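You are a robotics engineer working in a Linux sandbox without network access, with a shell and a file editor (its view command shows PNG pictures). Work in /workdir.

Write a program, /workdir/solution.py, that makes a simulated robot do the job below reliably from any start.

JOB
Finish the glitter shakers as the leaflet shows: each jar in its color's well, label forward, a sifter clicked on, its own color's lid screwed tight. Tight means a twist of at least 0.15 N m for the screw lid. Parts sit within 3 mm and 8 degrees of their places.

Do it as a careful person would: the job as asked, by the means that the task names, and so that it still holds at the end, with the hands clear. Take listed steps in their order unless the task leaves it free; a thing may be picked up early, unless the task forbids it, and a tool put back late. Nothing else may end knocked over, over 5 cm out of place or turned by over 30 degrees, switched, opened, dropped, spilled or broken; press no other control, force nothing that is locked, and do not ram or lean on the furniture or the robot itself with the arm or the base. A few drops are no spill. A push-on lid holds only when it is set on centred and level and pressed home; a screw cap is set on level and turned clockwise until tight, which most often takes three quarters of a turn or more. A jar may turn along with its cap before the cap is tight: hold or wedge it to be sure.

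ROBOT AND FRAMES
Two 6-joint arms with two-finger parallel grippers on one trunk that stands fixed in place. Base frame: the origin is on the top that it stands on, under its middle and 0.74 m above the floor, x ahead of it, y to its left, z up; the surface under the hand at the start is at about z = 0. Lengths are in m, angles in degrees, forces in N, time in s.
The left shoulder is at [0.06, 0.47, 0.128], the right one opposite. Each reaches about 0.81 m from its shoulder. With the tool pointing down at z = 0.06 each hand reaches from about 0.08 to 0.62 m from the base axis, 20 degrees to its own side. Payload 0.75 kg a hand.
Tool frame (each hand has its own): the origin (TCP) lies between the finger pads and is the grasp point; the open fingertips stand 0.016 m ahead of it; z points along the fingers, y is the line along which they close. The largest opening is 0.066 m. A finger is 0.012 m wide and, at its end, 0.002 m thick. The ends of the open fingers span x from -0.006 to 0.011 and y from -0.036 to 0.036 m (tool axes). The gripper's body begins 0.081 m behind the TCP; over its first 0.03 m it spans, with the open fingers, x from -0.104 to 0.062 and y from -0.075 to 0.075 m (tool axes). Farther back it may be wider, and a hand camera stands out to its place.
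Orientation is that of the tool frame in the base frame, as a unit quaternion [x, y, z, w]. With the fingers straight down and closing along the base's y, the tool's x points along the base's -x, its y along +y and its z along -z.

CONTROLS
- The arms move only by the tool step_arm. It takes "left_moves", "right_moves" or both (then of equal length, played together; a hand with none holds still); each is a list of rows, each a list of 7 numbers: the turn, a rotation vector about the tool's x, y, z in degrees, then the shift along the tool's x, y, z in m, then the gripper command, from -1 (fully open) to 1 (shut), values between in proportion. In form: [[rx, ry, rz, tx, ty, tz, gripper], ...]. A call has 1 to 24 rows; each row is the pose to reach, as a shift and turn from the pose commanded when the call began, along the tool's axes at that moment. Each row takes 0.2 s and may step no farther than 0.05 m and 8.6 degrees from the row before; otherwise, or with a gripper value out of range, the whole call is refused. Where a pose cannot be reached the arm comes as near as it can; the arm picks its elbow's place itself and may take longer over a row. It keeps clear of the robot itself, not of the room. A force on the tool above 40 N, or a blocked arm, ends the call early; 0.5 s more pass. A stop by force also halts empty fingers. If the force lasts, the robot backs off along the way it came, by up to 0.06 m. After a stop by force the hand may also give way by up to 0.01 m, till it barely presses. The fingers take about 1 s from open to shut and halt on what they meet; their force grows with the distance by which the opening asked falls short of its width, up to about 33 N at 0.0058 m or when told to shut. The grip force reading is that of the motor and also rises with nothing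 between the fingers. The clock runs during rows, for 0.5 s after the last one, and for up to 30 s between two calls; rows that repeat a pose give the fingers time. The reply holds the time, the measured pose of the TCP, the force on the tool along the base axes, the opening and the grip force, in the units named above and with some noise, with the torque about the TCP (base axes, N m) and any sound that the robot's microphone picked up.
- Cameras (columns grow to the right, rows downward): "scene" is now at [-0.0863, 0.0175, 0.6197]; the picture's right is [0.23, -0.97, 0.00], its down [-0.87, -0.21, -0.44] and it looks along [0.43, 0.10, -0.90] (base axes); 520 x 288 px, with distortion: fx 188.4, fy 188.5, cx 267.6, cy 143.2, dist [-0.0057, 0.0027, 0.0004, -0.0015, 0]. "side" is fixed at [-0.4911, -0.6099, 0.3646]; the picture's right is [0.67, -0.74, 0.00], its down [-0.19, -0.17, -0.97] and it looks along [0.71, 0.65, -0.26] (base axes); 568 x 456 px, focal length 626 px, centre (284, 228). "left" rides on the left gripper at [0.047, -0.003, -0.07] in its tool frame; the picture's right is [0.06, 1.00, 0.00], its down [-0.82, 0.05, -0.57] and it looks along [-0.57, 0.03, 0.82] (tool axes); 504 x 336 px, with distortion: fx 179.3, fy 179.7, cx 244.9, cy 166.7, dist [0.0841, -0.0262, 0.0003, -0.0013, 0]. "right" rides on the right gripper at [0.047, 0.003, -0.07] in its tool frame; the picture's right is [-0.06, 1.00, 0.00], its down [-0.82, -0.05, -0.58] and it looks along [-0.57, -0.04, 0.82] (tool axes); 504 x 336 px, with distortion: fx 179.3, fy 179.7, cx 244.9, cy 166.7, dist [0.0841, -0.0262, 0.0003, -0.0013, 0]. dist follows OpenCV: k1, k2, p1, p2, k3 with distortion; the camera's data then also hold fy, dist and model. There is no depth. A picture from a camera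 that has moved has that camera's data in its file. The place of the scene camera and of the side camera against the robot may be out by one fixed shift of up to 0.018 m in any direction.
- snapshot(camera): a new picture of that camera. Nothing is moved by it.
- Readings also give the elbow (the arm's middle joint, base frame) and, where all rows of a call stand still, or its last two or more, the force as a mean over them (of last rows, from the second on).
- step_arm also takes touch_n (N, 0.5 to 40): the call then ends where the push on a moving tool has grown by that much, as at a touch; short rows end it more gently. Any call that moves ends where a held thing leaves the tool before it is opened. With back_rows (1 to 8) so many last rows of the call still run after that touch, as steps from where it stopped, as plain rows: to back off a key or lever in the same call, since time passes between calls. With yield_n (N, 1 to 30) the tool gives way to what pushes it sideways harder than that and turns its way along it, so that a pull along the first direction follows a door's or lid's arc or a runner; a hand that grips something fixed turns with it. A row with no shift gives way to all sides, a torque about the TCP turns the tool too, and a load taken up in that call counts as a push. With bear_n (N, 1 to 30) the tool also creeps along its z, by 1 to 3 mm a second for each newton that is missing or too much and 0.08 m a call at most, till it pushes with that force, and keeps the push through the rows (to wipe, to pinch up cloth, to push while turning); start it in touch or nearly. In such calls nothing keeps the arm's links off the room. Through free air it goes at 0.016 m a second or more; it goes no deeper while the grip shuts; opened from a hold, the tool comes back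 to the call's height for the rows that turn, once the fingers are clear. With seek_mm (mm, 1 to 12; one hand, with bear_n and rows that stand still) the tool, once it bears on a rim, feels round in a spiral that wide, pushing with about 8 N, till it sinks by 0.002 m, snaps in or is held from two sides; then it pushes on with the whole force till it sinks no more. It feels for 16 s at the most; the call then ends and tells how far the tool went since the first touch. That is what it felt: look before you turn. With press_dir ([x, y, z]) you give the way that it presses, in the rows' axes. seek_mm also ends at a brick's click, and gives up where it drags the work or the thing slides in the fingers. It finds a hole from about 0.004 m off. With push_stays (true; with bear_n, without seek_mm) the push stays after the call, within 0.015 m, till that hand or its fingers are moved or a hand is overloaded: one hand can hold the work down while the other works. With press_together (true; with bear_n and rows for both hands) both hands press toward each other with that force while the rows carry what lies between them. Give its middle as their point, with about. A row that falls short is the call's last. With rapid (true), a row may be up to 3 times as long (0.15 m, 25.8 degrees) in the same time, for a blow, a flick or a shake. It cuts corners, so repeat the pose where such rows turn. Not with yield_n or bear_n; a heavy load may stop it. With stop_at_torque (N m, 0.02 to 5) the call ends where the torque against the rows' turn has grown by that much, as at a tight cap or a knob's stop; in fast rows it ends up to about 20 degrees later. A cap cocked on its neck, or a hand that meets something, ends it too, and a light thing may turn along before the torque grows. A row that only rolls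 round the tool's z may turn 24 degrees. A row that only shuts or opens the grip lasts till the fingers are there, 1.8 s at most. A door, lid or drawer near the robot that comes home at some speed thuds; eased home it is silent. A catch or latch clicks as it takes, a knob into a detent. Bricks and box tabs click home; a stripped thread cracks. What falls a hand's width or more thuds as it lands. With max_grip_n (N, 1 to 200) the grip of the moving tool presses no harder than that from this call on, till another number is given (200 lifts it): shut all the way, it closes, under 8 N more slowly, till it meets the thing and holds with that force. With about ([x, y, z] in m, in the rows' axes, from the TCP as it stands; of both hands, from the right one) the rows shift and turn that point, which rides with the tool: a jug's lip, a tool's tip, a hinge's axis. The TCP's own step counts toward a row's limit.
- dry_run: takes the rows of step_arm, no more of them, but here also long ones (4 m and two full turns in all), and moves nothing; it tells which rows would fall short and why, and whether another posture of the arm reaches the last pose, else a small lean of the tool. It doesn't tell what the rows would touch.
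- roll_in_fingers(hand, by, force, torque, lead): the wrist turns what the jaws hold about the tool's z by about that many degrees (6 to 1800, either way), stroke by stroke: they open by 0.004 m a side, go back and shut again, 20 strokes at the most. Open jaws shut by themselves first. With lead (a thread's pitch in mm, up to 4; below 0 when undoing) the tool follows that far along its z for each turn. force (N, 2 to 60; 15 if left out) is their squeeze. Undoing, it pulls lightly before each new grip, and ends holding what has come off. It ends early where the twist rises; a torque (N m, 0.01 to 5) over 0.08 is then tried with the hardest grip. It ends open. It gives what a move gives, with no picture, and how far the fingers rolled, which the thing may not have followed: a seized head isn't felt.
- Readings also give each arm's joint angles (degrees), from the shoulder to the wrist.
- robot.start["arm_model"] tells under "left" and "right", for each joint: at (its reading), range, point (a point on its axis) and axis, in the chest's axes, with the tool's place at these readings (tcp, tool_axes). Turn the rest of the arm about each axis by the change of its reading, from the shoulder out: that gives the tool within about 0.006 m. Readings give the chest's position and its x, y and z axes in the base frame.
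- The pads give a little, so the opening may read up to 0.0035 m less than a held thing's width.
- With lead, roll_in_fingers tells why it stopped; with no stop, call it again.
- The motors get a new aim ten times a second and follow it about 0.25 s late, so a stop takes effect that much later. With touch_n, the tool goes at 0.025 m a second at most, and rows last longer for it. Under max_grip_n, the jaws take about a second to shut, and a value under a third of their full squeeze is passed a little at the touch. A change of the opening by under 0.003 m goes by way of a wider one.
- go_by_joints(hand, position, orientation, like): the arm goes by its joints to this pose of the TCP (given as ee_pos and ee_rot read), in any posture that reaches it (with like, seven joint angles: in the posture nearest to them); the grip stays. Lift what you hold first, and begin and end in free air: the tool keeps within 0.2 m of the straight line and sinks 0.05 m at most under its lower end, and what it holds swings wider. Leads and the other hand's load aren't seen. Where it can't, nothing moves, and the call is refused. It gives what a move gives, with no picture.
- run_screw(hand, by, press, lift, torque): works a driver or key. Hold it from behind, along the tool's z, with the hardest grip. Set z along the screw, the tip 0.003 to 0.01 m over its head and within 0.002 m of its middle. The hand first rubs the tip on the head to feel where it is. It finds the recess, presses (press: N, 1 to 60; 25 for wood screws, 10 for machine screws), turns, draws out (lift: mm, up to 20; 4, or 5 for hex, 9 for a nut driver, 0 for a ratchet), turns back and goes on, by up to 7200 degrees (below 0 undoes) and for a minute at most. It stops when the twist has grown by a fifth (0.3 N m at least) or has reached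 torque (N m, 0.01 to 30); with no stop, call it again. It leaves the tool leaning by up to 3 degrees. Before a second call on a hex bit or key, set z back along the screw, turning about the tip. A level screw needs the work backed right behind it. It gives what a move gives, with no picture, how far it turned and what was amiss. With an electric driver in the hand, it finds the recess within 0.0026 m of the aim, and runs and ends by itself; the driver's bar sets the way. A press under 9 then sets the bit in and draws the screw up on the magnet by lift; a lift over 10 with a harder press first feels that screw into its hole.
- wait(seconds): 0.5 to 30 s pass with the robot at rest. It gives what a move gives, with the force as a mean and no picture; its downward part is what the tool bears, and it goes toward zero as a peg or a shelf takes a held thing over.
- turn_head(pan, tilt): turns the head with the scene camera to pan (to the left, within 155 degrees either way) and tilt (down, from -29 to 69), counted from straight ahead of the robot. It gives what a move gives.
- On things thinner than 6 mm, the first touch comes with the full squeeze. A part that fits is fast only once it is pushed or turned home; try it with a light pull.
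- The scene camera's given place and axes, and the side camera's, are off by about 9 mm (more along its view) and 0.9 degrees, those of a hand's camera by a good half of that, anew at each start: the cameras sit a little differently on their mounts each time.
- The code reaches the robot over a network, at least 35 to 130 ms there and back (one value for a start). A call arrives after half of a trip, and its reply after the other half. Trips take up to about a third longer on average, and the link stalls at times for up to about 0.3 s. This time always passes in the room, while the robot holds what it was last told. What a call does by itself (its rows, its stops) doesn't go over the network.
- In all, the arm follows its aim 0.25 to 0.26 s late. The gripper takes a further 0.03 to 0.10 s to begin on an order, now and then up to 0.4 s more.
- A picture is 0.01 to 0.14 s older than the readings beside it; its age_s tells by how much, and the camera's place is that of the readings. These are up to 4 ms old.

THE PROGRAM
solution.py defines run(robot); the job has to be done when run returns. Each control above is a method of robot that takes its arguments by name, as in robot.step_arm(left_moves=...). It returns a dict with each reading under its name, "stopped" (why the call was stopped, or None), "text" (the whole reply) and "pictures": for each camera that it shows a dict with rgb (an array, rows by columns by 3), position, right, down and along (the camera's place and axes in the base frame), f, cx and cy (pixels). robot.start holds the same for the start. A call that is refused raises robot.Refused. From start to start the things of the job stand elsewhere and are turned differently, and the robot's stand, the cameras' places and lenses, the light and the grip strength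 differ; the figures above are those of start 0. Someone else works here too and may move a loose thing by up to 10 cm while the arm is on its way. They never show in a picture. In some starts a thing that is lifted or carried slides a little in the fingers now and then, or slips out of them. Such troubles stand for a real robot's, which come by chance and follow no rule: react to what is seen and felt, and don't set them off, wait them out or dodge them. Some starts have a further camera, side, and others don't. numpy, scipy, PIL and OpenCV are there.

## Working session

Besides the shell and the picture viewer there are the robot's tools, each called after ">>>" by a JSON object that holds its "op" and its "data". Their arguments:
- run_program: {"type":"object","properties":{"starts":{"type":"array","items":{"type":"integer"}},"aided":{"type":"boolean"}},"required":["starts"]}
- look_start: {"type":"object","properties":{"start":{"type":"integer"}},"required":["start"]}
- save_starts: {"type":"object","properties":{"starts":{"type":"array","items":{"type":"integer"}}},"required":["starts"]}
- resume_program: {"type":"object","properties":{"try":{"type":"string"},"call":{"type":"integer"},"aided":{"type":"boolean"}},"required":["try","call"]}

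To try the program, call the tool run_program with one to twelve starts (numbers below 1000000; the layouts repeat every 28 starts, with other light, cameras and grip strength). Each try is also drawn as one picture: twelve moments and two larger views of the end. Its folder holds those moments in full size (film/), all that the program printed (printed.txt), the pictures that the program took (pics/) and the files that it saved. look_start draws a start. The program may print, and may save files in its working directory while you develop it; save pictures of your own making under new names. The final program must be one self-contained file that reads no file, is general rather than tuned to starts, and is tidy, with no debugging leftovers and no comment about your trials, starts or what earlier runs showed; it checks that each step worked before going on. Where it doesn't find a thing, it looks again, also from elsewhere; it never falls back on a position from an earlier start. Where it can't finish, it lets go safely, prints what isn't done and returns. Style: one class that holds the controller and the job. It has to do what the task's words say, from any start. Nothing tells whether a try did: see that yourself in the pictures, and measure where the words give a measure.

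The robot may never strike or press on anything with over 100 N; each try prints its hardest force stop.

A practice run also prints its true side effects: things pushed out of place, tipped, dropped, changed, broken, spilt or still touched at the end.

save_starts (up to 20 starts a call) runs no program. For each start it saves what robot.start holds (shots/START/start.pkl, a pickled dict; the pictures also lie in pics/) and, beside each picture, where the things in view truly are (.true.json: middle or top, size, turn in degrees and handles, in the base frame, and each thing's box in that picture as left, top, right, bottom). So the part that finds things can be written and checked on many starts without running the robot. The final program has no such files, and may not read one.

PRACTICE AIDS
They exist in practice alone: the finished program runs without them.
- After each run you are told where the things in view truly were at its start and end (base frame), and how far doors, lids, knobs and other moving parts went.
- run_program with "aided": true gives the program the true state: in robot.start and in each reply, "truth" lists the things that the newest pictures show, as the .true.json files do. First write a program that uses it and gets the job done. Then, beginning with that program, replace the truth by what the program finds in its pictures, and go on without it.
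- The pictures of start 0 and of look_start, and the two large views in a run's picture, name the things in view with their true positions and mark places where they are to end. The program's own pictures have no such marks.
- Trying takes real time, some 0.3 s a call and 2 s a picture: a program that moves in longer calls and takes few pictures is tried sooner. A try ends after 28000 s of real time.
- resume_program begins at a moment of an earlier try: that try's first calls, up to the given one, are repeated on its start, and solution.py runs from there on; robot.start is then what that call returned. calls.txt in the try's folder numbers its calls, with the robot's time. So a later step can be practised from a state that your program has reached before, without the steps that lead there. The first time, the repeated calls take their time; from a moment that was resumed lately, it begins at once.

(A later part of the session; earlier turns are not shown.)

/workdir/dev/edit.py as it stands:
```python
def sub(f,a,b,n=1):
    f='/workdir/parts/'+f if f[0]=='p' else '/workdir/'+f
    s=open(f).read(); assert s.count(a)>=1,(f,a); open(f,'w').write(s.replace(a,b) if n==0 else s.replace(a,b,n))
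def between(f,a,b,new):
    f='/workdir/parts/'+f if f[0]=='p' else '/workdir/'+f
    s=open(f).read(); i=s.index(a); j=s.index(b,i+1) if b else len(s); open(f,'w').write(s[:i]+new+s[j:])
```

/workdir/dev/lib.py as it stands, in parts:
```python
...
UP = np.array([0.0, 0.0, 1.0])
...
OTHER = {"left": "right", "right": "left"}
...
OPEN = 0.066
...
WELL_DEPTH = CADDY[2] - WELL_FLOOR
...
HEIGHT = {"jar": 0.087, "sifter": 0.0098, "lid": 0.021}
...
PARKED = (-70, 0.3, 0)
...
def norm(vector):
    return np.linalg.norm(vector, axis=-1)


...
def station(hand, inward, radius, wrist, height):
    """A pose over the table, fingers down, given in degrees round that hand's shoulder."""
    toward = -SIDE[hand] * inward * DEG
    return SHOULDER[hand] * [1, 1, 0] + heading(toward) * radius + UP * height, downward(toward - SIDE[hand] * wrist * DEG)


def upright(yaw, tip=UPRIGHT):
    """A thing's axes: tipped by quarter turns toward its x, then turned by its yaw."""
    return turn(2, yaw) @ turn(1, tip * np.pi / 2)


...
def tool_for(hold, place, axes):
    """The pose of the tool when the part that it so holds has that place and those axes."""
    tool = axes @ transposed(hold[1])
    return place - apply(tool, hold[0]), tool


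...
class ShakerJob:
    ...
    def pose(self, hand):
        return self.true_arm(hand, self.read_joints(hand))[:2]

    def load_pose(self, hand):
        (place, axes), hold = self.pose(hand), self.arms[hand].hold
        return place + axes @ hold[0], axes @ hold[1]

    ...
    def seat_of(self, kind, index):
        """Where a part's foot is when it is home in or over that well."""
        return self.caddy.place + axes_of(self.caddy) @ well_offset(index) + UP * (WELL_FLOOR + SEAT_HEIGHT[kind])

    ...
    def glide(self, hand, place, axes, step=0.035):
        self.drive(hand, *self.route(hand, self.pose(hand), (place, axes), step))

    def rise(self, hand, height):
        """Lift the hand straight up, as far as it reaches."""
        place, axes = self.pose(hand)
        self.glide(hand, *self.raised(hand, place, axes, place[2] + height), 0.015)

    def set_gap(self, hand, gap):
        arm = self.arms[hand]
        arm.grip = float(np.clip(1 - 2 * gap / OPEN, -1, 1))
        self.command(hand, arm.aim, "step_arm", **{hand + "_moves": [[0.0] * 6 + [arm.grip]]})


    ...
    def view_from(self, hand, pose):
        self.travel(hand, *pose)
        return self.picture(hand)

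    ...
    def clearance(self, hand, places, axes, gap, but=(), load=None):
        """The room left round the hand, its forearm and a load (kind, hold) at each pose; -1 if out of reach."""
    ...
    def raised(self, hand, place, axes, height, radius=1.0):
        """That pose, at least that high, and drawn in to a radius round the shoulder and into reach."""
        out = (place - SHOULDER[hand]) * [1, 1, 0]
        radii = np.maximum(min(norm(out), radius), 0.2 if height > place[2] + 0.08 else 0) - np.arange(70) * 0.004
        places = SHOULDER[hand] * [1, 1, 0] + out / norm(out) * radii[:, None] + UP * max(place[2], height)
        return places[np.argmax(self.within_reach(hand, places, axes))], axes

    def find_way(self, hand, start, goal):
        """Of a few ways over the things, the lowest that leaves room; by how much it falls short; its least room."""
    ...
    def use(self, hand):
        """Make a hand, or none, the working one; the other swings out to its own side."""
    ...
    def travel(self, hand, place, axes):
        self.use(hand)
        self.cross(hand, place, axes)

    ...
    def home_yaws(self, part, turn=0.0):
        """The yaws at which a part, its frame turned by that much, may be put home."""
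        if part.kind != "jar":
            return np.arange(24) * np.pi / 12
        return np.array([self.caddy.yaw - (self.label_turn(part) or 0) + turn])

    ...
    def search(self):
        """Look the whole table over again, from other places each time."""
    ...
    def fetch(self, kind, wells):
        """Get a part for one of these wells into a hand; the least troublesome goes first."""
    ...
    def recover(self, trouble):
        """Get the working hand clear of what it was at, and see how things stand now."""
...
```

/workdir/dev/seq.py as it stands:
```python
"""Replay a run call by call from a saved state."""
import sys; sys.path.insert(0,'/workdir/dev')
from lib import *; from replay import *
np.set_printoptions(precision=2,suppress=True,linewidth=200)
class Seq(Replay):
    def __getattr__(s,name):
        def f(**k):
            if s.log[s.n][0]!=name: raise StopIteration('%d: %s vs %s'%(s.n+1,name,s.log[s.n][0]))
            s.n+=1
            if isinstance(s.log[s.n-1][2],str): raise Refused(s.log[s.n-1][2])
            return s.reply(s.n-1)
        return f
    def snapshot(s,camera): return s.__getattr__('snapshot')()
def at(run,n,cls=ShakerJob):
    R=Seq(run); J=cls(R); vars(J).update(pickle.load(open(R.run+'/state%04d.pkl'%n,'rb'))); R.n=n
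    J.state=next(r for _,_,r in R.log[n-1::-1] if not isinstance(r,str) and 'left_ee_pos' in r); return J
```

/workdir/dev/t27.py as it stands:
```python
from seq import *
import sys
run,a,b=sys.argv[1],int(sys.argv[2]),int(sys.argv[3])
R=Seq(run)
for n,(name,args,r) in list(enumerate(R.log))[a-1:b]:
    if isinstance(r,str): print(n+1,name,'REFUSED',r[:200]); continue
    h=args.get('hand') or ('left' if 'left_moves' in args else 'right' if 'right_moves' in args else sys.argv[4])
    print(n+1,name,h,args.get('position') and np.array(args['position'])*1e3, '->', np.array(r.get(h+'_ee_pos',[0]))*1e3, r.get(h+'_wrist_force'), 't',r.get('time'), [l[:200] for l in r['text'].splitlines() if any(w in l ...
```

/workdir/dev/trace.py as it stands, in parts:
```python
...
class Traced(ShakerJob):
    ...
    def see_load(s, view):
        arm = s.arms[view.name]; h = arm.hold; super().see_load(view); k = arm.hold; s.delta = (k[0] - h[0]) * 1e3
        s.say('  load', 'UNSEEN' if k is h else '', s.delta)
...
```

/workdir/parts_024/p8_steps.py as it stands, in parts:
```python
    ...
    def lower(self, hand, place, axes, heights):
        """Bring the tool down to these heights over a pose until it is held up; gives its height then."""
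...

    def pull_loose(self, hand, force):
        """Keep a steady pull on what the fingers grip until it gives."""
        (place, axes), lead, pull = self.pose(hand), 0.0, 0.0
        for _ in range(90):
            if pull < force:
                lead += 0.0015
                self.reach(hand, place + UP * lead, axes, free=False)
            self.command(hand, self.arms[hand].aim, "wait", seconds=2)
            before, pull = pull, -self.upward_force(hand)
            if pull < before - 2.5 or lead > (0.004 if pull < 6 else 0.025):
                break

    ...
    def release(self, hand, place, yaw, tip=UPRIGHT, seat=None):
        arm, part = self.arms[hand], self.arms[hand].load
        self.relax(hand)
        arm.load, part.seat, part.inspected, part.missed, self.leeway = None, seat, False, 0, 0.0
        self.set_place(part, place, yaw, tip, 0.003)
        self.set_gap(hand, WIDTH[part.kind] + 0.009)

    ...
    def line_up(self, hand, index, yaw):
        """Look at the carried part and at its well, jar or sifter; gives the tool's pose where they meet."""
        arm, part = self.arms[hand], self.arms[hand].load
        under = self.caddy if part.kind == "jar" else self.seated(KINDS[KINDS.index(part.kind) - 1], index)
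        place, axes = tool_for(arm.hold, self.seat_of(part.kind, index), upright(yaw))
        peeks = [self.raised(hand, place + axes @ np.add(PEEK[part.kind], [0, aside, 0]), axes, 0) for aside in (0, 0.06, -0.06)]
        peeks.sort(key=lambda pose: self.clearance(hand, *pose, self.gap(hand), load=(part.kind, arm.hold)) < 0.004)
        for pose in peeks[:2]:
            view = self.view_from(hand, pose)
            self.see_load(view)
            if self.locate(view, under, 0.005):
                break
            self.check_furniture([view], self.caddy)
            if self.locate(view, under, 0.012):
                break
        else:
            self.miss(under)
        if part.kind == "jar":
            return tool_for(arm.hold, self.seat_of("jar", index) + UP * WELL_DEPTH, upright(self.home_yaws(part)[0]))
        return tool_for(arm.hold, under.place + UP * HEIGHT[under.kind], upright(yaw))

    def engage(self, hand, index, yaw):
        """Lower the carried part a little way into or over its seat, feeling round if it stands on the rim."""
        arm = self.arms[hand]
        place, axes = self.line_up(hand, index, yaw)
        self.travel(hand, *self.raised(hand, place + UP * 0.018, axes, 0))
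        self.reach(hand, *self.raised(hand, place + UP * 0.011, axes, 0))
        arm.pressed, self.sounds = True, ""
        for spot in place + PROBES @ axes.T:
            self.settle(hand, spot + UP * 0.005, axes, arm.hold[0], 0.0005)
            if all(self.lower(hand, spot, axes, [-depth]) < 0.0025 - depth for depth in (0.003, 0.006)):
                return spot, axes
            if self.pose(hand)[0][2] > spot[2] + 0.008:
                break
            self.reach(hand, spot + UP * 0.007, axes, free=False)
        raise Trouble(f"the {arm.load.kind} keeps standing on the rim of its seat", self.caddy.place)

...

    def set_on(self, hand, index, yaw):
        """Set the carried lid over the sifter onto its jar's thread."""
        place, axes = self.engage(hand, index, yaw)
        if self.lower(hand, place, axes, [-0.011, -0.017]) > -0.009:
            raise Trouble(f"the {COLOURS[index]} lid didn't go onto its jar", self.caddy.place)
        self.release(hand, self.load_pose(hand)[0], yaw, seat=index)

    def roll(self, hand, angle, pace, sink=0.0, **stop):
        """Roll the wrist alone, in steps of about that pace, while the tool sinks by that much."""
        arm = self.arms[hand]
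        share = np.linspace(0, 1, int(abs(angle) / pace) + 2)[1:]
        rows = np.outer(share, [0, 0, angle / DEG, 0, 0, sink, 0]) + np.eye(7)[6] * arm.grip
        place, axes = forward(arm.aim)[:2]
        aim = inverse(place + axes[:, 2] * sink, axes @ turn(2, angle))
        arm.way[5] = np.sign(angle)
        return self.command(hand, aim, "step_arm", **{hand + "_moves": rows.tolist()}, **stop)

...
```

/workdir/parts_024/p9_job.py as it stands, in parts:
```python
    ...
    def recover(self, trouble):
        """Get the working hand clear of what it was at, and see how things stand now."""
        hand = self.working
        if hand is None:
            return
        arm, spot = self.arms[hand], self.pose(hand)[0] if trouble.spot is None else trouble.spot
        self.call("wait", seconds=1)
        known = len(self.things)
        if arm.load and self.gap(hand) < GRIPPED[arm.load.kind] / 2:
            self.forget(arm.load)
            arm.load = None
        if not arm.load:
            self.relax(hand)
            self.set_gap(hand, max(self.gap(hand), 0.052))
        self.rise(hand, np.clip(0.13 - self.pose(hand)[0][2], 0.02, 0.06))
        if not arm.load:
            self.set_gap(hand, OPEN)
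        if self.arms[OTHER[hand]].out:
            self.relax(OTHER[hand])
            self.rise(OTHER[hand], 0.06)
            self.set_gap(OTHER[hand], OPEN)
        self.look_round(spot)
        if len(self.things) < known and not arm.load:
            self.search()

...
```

```bash
cd /workdir && python3 - <<'EOF'
import re,glob,collections
import numpy as np
L=[];G=collections.defaultdict(list);S=collections.defaultdict(list)
for f in sorted(glob.glob('runs/0[12][0-9]_start*/out.txt')):
    if f[5:8] in('015','016','018','019','020','021','022','010','011'): continue
    kind=None
    for l in open(f):
        m=re.search(r'TAKE (\w\w\w)',l)
        if m: kind=m[1]
        m=re.search(r'lower \[-11. -17.\] off \[(.*)\] Fz (\S+)',l)
        if m: L.append((float(m[1].split()[2]),float(m[2]),f[5:17]))
        m=re.search(r'TRUE (\w+) \w+ off .* gap (\S+) tilt (\d+)',l)
        if m: G[m[1]].append(int(m[2]))
        m=re.search(r'  load  \[(.*)\]',l)
        if m and abs(float(m[1].split()[2]))>2.4: S[kind].append(float(m[1].split()[2]))
print(len(L),np.percentile([x[0] for x in L],[0,5,25,50,75,95,100]),sorted(L)[-8:])
for k in G: print(k,sorted(collections.Counter(G[k]).items()))
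for k in S: print(k,sorted(S[k]))
EOF
cat > dev/t29.py <<'EOF'
from seq import *
import sys
run,a,b,name,hand=sys.argv[1],int(sys.argv[2]),int(sys.argv[3]),sys.argv[4],sys.argv[5]
R=Seq(run); last=None
for n,(c,args,r) in list(enumerate(R.log))[a-1:b]:
    if isinstance(r,str) or hand+'_ee_pos' not in r: continue
    p=np.array(r[hand+'_ee_pos']); T=[t for t in r.get('truth') or [] if t['name']==name]
    t=min(T,key=lambda t:norm(np.array(t['centre'])-p),default=None)
    if t:
        k=round((t['centre'][2]-p[2])*1e3)
        if last is None or abs(k-last)>1: print(n+1,c,'t',r['time'],'z',p[2],'rel',k,'tilt',t['tilt'],'gap',r[hand+'_finger_gap']); last=k
EOF
cd dev; python3 t29.py 024_start221 926 962 'screw lid' left; echo; python3 t29.py 024_start223 208 240 'glitter jar' left
```

```text
170 [-14.57   -14.2255 -13.88   -13.59   -13.19   -12.4785  -6.16  ] [(-12.36, 9.9, '024_start222'), (-12.3, 13.4, '013_start129'), (-12.14, 3.5, '024_start222'), (-11.83, 14.7, '013_start119'), (-11.73, 10.8, '014_start157'), (-11.52, 0.5, '013_start123'), (-8.91, 11.4, '024_start221'), (-6.16, 0.2, '023_start230')]
jar [(-10, 4), (-9, 3), (-1, 1), (0, 1), (1, 1), (2, 3), (3, 20), (4, 75), (5, 56), (6, 37), (7, 5), (8, 3), (9, 2), (10, 1)]
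sifter [(1, 1), (3, 6), (4, 18), (5, 69), (6, 71), (7, 25), (8, 3), (9, 2), (11, 2)]
lid [(0, 3), (1, 5), (2, 11), (3, 41), (4, 99), (5, 73), (6, 20), (7, 4), (8, 3), (10, 1)]
jar [-5.17, -3.83, -3.58, -3.48, -3.17, -2.84, -2.52, -2.51, 2.5, 3.68, 3.96, 3.97, 4.43, 4.77, 5.21, 5.22, 5.24, 5.43, 5.67, 6.99, 12.96, 15.63, 22.73, 28.57]
sif [2.96, 3.02, 3.8, 3.92, 4.19, 4.9, 6.44, 7.17, 7.72, 7.75]
lid [-3.11, -2.89, -2.78, -2.66, 3.35, 3.82, 4.46]
926 wait t 1185.7 z 0.025 rel -14 tilt 0 gap 0.0608
931 wait t 1193.0 z 0.154 rel -12 tilt 0 gap 0.0407
933 step_arm t 1194.1 z 0.1382 rel -16 tilt 0 gap 0.0407
934 go_by_joints t 1194.9 z 0.1327 rel -18 tilt 0 gap 0.0407
962 wait t 1226.9 z 0.1903 rel -16 tilt 0 gap 0.0407

208 go_by_joints t 275.9 z 0.0625 rel -14 tilt 0 gap 0.0582
211 step_arm t 283.3 z 0.1946 rel -16 tilt 1 gap 0.0403
218 wait t 289.6 z 0.1075 rel -22 tilt 2 gap 0.04
```

```bash
cd /workdir/dev && grep -l "doesn't get tight" ../runs/*/out.txt; python3 t27.py 024_start328 676 716 right | cut -c1-230
```

```text
676 wait right None -> [ 225.9 -192.3   27.5] [1.1, -0.6, -12.4] t 874.9 []
677 wait right None -> [ 225.8 -192.4   27.8] [1.6, -0.4, -12.9] t 877.5 []
678 wait right None -> [ 225.8 -192.4   28. ] [1.3, 0.0, -12.8] t 880.2 []
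679 wait right None -> [ 225.8 -192.3   28.1] [1.1, 0.0, -12.3] t 882.8 []
680 wait right None -> [ 225.8 -192.3   28.2] [1.5, -0.1, -11.7] t 885.4 []
681 go_by_joints right [ 228.25 -183.95   42.59] -> [ 225.8 -192.3   28.2] [1.0, -0.1, -13.9] t 886.3 []
682 wait right None -> [ 225.8 -192.4   28.3] [1.1, -0.2, -13.6] t 888.9 []
683 wait right None -> [ 225.7 -192.4   28.5] [1.2, -0.3, -13.4] t 891.5 []
684 wait right None -> [ 225.7 -192.5   28.7] [2.3, 0.4, -12.7] t 894.1 []
685 wait right None -> [ 225.7 -192.5   28.8] [1.2, 0.0, -13.2] t 896.7 []
686 wait right None -> [ 225.5 -192.4   28.9] [1.4, 0.2, -12.9] t 899.4 []
687 wait right None -> [ 226.1 -191.    33.3] [0.4, -2.0, 2.4] t 902.0 []
688 go_by_joints right [ 227.81 -187.74   38.76] -> [ 228.9 -189.1   36.2] [1.0, -0.1, 0.2] t 903.3 ['stopped (right hand): the held thing left the tool; the commanded pose is now the measured one']
689 wait right None -> [ 228.9 -189.2   36.1] [0.1, -0.1, 0.1] t 905.0 []
690 go_by_joints right [ 230.6  -185.98   41.63] -> [ 228.9 -189.2   36.1] [-0.5, 0.7, 0.3] t 905.8 []
691 step_arm right None -> [ 228.9 -189.2   36.1] [1.4, 0.1, -0.6] t 907.4 []
692 step_arm right None -> [ 229.4 -189.9   95.2] [-0.4, 0.6, -1.9] t 908.9 []
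693 step_arm right None -> [ 229.4 -189.8   97.3] [1.5, 1.8, -1.0] t 910.3 []
694 go_by_joints left [ 367.27 -181.31   37.77] -> [ 365.4 -177.9   17.5] [-1.0, 1.5, 1.7] t 911.2 []
695 step_arm left None -> [ 365.3 -176.5   72.9] [0.3, -0.2, -1.5] t 912.6 []
696 step_arm left None -> [ 366.2 -177.2   80.4] [1.0, -0.6, -1.3] t 914.2 []
697 wait right None -> [ 229.8 -189.4   98.2] [0.1, 1.9, -0.4] t 916.4 []
698 go_by_joints REFUSED it found no way there; nothing moved
699 step_arm right None -> [ 229.9 -189.2   98.3] [0.1, 0.7, -0.7] t 917.4 []
700 step_arm right None -> [ 229.9 -189.2   98.3] [1.3, 1.3, -0.2] t 918.2 []
701 step_arm right None -> [ 229.9 -189.6  127.5] [0.1, 0.2, -1.6] t 919.4 []
702 step_arm right None -> [ 229.9 -189.5  128. ] [-0.2, 1.0, -1.5] t 920.3 []
703 go_by_joints left [ 367.14 -179.17  103.47] -> [ 365.4 -177.    83.6] [-1.3, 4.3, -0.6] t 921.1 []
704 step_arm left None -> [ 362.1 -169.3  132.9] [0.8, -1.6, -0.3] t 922.7 []
705 step_arm left None -> [ 362.1 -169.3  132.9] [1.1, -2.1, 0.9] t 923.6 []
706 wait right None -> [ 230.4 -189.2  129.7] [1.8, 1.2, -0.8] t 925.8 []
707 go_by_joints REFUSED it found no way there; nothing moved
708 step_arm right None -> [ 230.5 -188.9  129.8] [-0.1, -0.7, 0.9] t 926.8 []
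709 step_arm right None -> [ 230.5 -188.9  129.8] [0.7, -0.3, -0.2] t 927.6 []
710 step_arm right None -> [ 230.9 -188.9  148.4] [0.5, 0.7, -1.7] t 928.6 []
711 step_arm right None -> [ 231.  -188.8  148.8] [0.3, -0.4, -2.3] t 929.5 []
712 go_by_joints left [ 362.7  -169.54  153.08] -> [ 362.4 -169.3  133.4] [-0.8, 0.3, -0.8] t 930.4 []
713 step_arm left None -> [ 353.3 -151.3  195.1] [0.0, 0.4, -1.2] t 932.1 []
714 step_arm left None -> [ 353.2 -151.3  196.2] [0.8, -0.5, -1.4] t 932.9 []
715 step_arm right None -> [ 230.8 -187.8  150.6] [0.1, 1.0, -1.0] t 937.6 []
716 step_arm left None -> [549.9 495.8 221.2] [5.4, 0.1, 1.3] t 943.3 []
```

```bash
cd /workdir/dev && cat > t30.py <<'EOF'
from seq import *
class T(ShakerJob):
    def relax(self,hand):
        if self.robot.n>=self.stop and hand=='left': raise StopIteration('here')
        super().relax(hand)
for n,stop in((612,690),(721,765)):
    J=at('024_start328',n,T); J.stop=stop
    try:
        try: J.fetch('sifter',[0])
        except Trouble as t: print(t); J.recover(t)
    except StopIteration as e: print(e,J.robot.n)
    place,axes=J.pose('left'); print(place*1e3,axes[:,2],J.pose('right')[0]*1e3,J.pose('right')[1][:,0])
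    for name,p,gap in(('rise open',place+UP*.06,OPEN),('rise shut',place+UP*.06,0),('back .07',place-axes[:,2]*.07,0),('back .1',place-axes[:,2]*.1,0)):
        J.state=dict(J.state,left_finger_gap=gap)
        p=J.raised('left',p,axes,0)[0]
        way=np.linspace(place,p,6)
        s,lack,room=J.find_way('left',(p,axes),station('left',*PARKED,.25))
        print(name,'lack %.3f room %.3f'%(lack,room),J.clearance('left',way,np.tile(axes,(6,1,1)),gap)*1e3)
EOF
OMP_NUM_THREADS=1 python3 t30.py
```

```text
the right arm was stopped: stopped (right hand): the held thing left the tool; the commanded pose is now the measured one
here 693
[ 369.77 -172.38   18.83] [ 0.28 -0.58 -0.77] [ 228.18 -190.35   98.25] [ 0.44 -0.9  -0.01]
rise open lack 0.008 room -0.001 [-9.28 -5.68  3.46  3.79  4.12  4.45]
rise shut lack 0.007 room -0.001 [3.28 3.13 3.46 3.79 4.12 4.45]
back .07 lack 0.006 room 0.011 [ 3.28  3.16  3.51  6.08 11.79 19.05]
back .1 lack -0.002 room 0.015 [ 3.28  3.31  5.47 13.75 23.38 14.78]
the sifter had to be worked off a tray's rim
here 772
[ 380.55 -172.97   18.32] [ 0.29 -0.58 -0.76] [ 204.39 -206.14   90.52] [ 0.47 -0.86  0.2 ]
rise open lack -0.003 room 0.025 [-8.44 -6.54  4.44 15.03 25.   25.  ]
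rise shut lack -0.003 room 0.025 [ 9.27 20.66 25.   25.   25.   25.  ]
back .07 lack -0.002 room 0.024 [ 9.27 16.7  23.71 25.   25.   25.  ]
back .1 lack -0.001 room 0.023 [ 9.27 19.49 25.   25.   25.   25.  ]
```

```bash
cd /workdir && cat > /tmp/e3.py <<'EOF'
exec(open('dev/edit.py').read())
sub('p8_steps.py','''        """Look at the carried part and at its well, jar or sifter; gives the tool's pose where they meet."""''',
 '''        """Look at the carried part and at its well, jar or sifter; gives the part's pose where they meet."""''')
sub('p8_steps.py','''            return tool_for(arm.hold, self.seat_of("jar", index) + UP * WELL_DEPTH, upright(self.home_yaws(part)[0]))
        return tool_for(arm.hold, under.place + UP * HEIGHT[under.kind], upright(yaw))
''','''            return self.seat_of("jar", index) + UP * WELL_DEPTH, upright(self.home_yaws(part)[0])
        return under.place + UP * HEIGHT[under.kind], upright(yaw)

    def hover(self, hand, foot, frame):
        """Bring the carried part just over a pose and see whether it has slid meanwhile; gives the tool's pose there."""
        arm, hold = self.arms[hand], self.arms[hand].hold
        self.see_load(self.view_from(hand, self.raised(hand, *tool_for(hold, foot + UP * 0.018, frame), 0)))
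        if arm.hold[0][2] < hold[0][2] + 0.0025:
            arm.hold = hold
        return tool_for(arm.hold, foot, frame)
''')
sub('p8_steps.py','''        place, axes = self.line_up(hand, index, yaw)
        self.travel(hand, *self.raised(hand, place + UP * 0.018, axes, 0))
''','''        place, axes = self.hover(hand, *self.line_up(hand, index, yaw))
''')
between('p8_steps.py','    def set_on(','    def roll(','''    def set_on(self, hand, index, yaw):
        """Set the carried lid over the sifter onto its jar's thread. Lifted from there, it would bring the jar along."""
        place, axes = self.engage(hand, index, yaw)
        short = max(self.lower(hand, place, axes, [-0.011, -0.017]) + 0.012, 0)
        self.release(hand, self.load_pose(hand)[0] - UP * short, yaw, seat=index)

''')
sub('p9_job.py','''            self.relax(OTHER[hand])
            self.rise(OTHER[hand], 0.06)
            self.set_gap(OTHER[hand], OPEN)
''','''            self.withdraw(OTHER[hand])
''')
sub('p8_steps.py','''    def pull_loose(''','''    def withdraw(self, hand):
        """Draw the helping hand back along its fingers and park it."""
        self.relax(hand)
        place, axes = self.pose(hand)
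        self.glide(hand, *self.raised(hand, place - axes[:, 2] * 0.1, axes, 0), 0.015)
        self.use(OTHER[hand])
        self.set_gap(hand, OPEN)

    def pull_loose(''')
EOF
python3 /tmp/e3.py && python3 dev/build.py dev/trace.py && grep -n "def set_on" -A8 parts/p8_steps.py && grep -n "def between" -A8 dev/edit.py
```

```text
219:    def set_on(self, hand, index, yaw):
220-        """Set the carried lid over the sifter onto its jar's thread. Lifted from there, it would bring the jar along."""
221-        place, axes = self.engage(hand, index, yaw)
222-        short = max(self.lower(hand, place, axes, [-0.011, -0.017]) + 0.012, 0)
223-        self.release(hand, self.load_pose(hand)[0] - UP * short, yaw, seat=index)
224-
225-    def roll(self, hand, angle, pace, sink=0.0, **stop):
226-        """Roll the wrist alone, in steps of about that pace, while the tool sinks by that much."""
227-        arm = self.arms[hand]
4:def between(f,a,b,new):
5-    f='/workdir/parts/'+f if f[0]=='p' else '/workdir/'+f
6-    s=open(f).read(); i=s.index(a); j=s.index(b,i+1) if b else len(s); open(f,'w').write(s[:i]+new+s[j:])
```

```bash
cd /workdir && cp -r parts parts_025 && python3 dev/build.py dev/trace.py && sed -n '/def line_up/,/def insert/p' parts/p8_steps.py
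```

```text
    def line_up(self, hand, index, yaw):
        """Look at the carried part and at its well, jar or sifter; gives the part's pose where they meet."""
        arm, part = self.arms[hand], self.arms[hand].load
        under = self.caddy if part.kind == "jar" else self.seated(KINDS[KINDS.index(part.kind) - 1], index)
        place, axes = tool_for(arm.hold, self.seat_of(part.kind, index), upright(yaw))
        peeks = [self.raised(hand, place + axes @ np.add(PEEK[part.kind], [0, aside, 0]), axes, 0) for aside in (0, 0.06, -0.06)]
        peeks.sort(key=lambda pose: self.clearance(hand, *pose, self.gap(hand), load=(part.kind, arm.hold)) < 0.004)
        for pose in peeks[:2]:
            view = self.view_from(hand, pose)
            self.see_load(view)
            if self.locate(view, under, 0.005):
                break
            self.check_furniture([view], self.caddy)
            if self.locate(view, under, 0.012):
                break
        else:
            self.miss(under)
        if part.kind == "jar":
            return self.seat_of("jar", index) + UP * WELL_DEPTH, upright(self.home_yaws(part)[0])
        return under.place + UP * HEIGHT[under.kind], upright(yaw)

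    def hover(self, hand, foot, frame):
        """Bring the carried part just over a pose and see whether it has slid meanwhile; gives the tool's pose there."""
        arm, hold = self.arms[hand], self.arms[hand].hold
        self.see_load(self.view_from(hand, self.raised(hand, *tool_for(hold, foot + UP * 0.018, frame), 0)))
        if arm.hold[0][2] < hold[0][2] + 0.0025:
            arm.hold = hold
        return tool_for(arm.hold, foot, frame)

    def engage(self, hand, index, yaw):
        """Lower the carried part a little way into or over its seat, feeling round if it stands on the rim."""
        arm = self.arms[hand]
        place, axes = self.hover(hand, *self.line_up(hand, index, yaw))
        self.reach(hand, *self.raised(hand, place + UP * 0.011, axes, 0))
        arm.pressed, self.sounds = True, ""
        for spot in place + PROBES @ axes.T:
            self.settle(hand, spot + UP * 0.005, axes, arm.hold[0], 0.0005)
            if all(self.lower(hand, spot, axes, [-depth]) < 0.0025 - depth for depth in (0.003, 0.006)):
                return spot, axes
            if self.pose(hand)[0][2] > spot[2] + 0.008:
                break
            self.reach(hand, spot + UP * 0.007, axes, free=False)
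        raise Trouble(f"the {arm.load.kind} keeps standing on the rim of its seat", self.caddy.place)

    def insert(self, hand, index, yaw):
```

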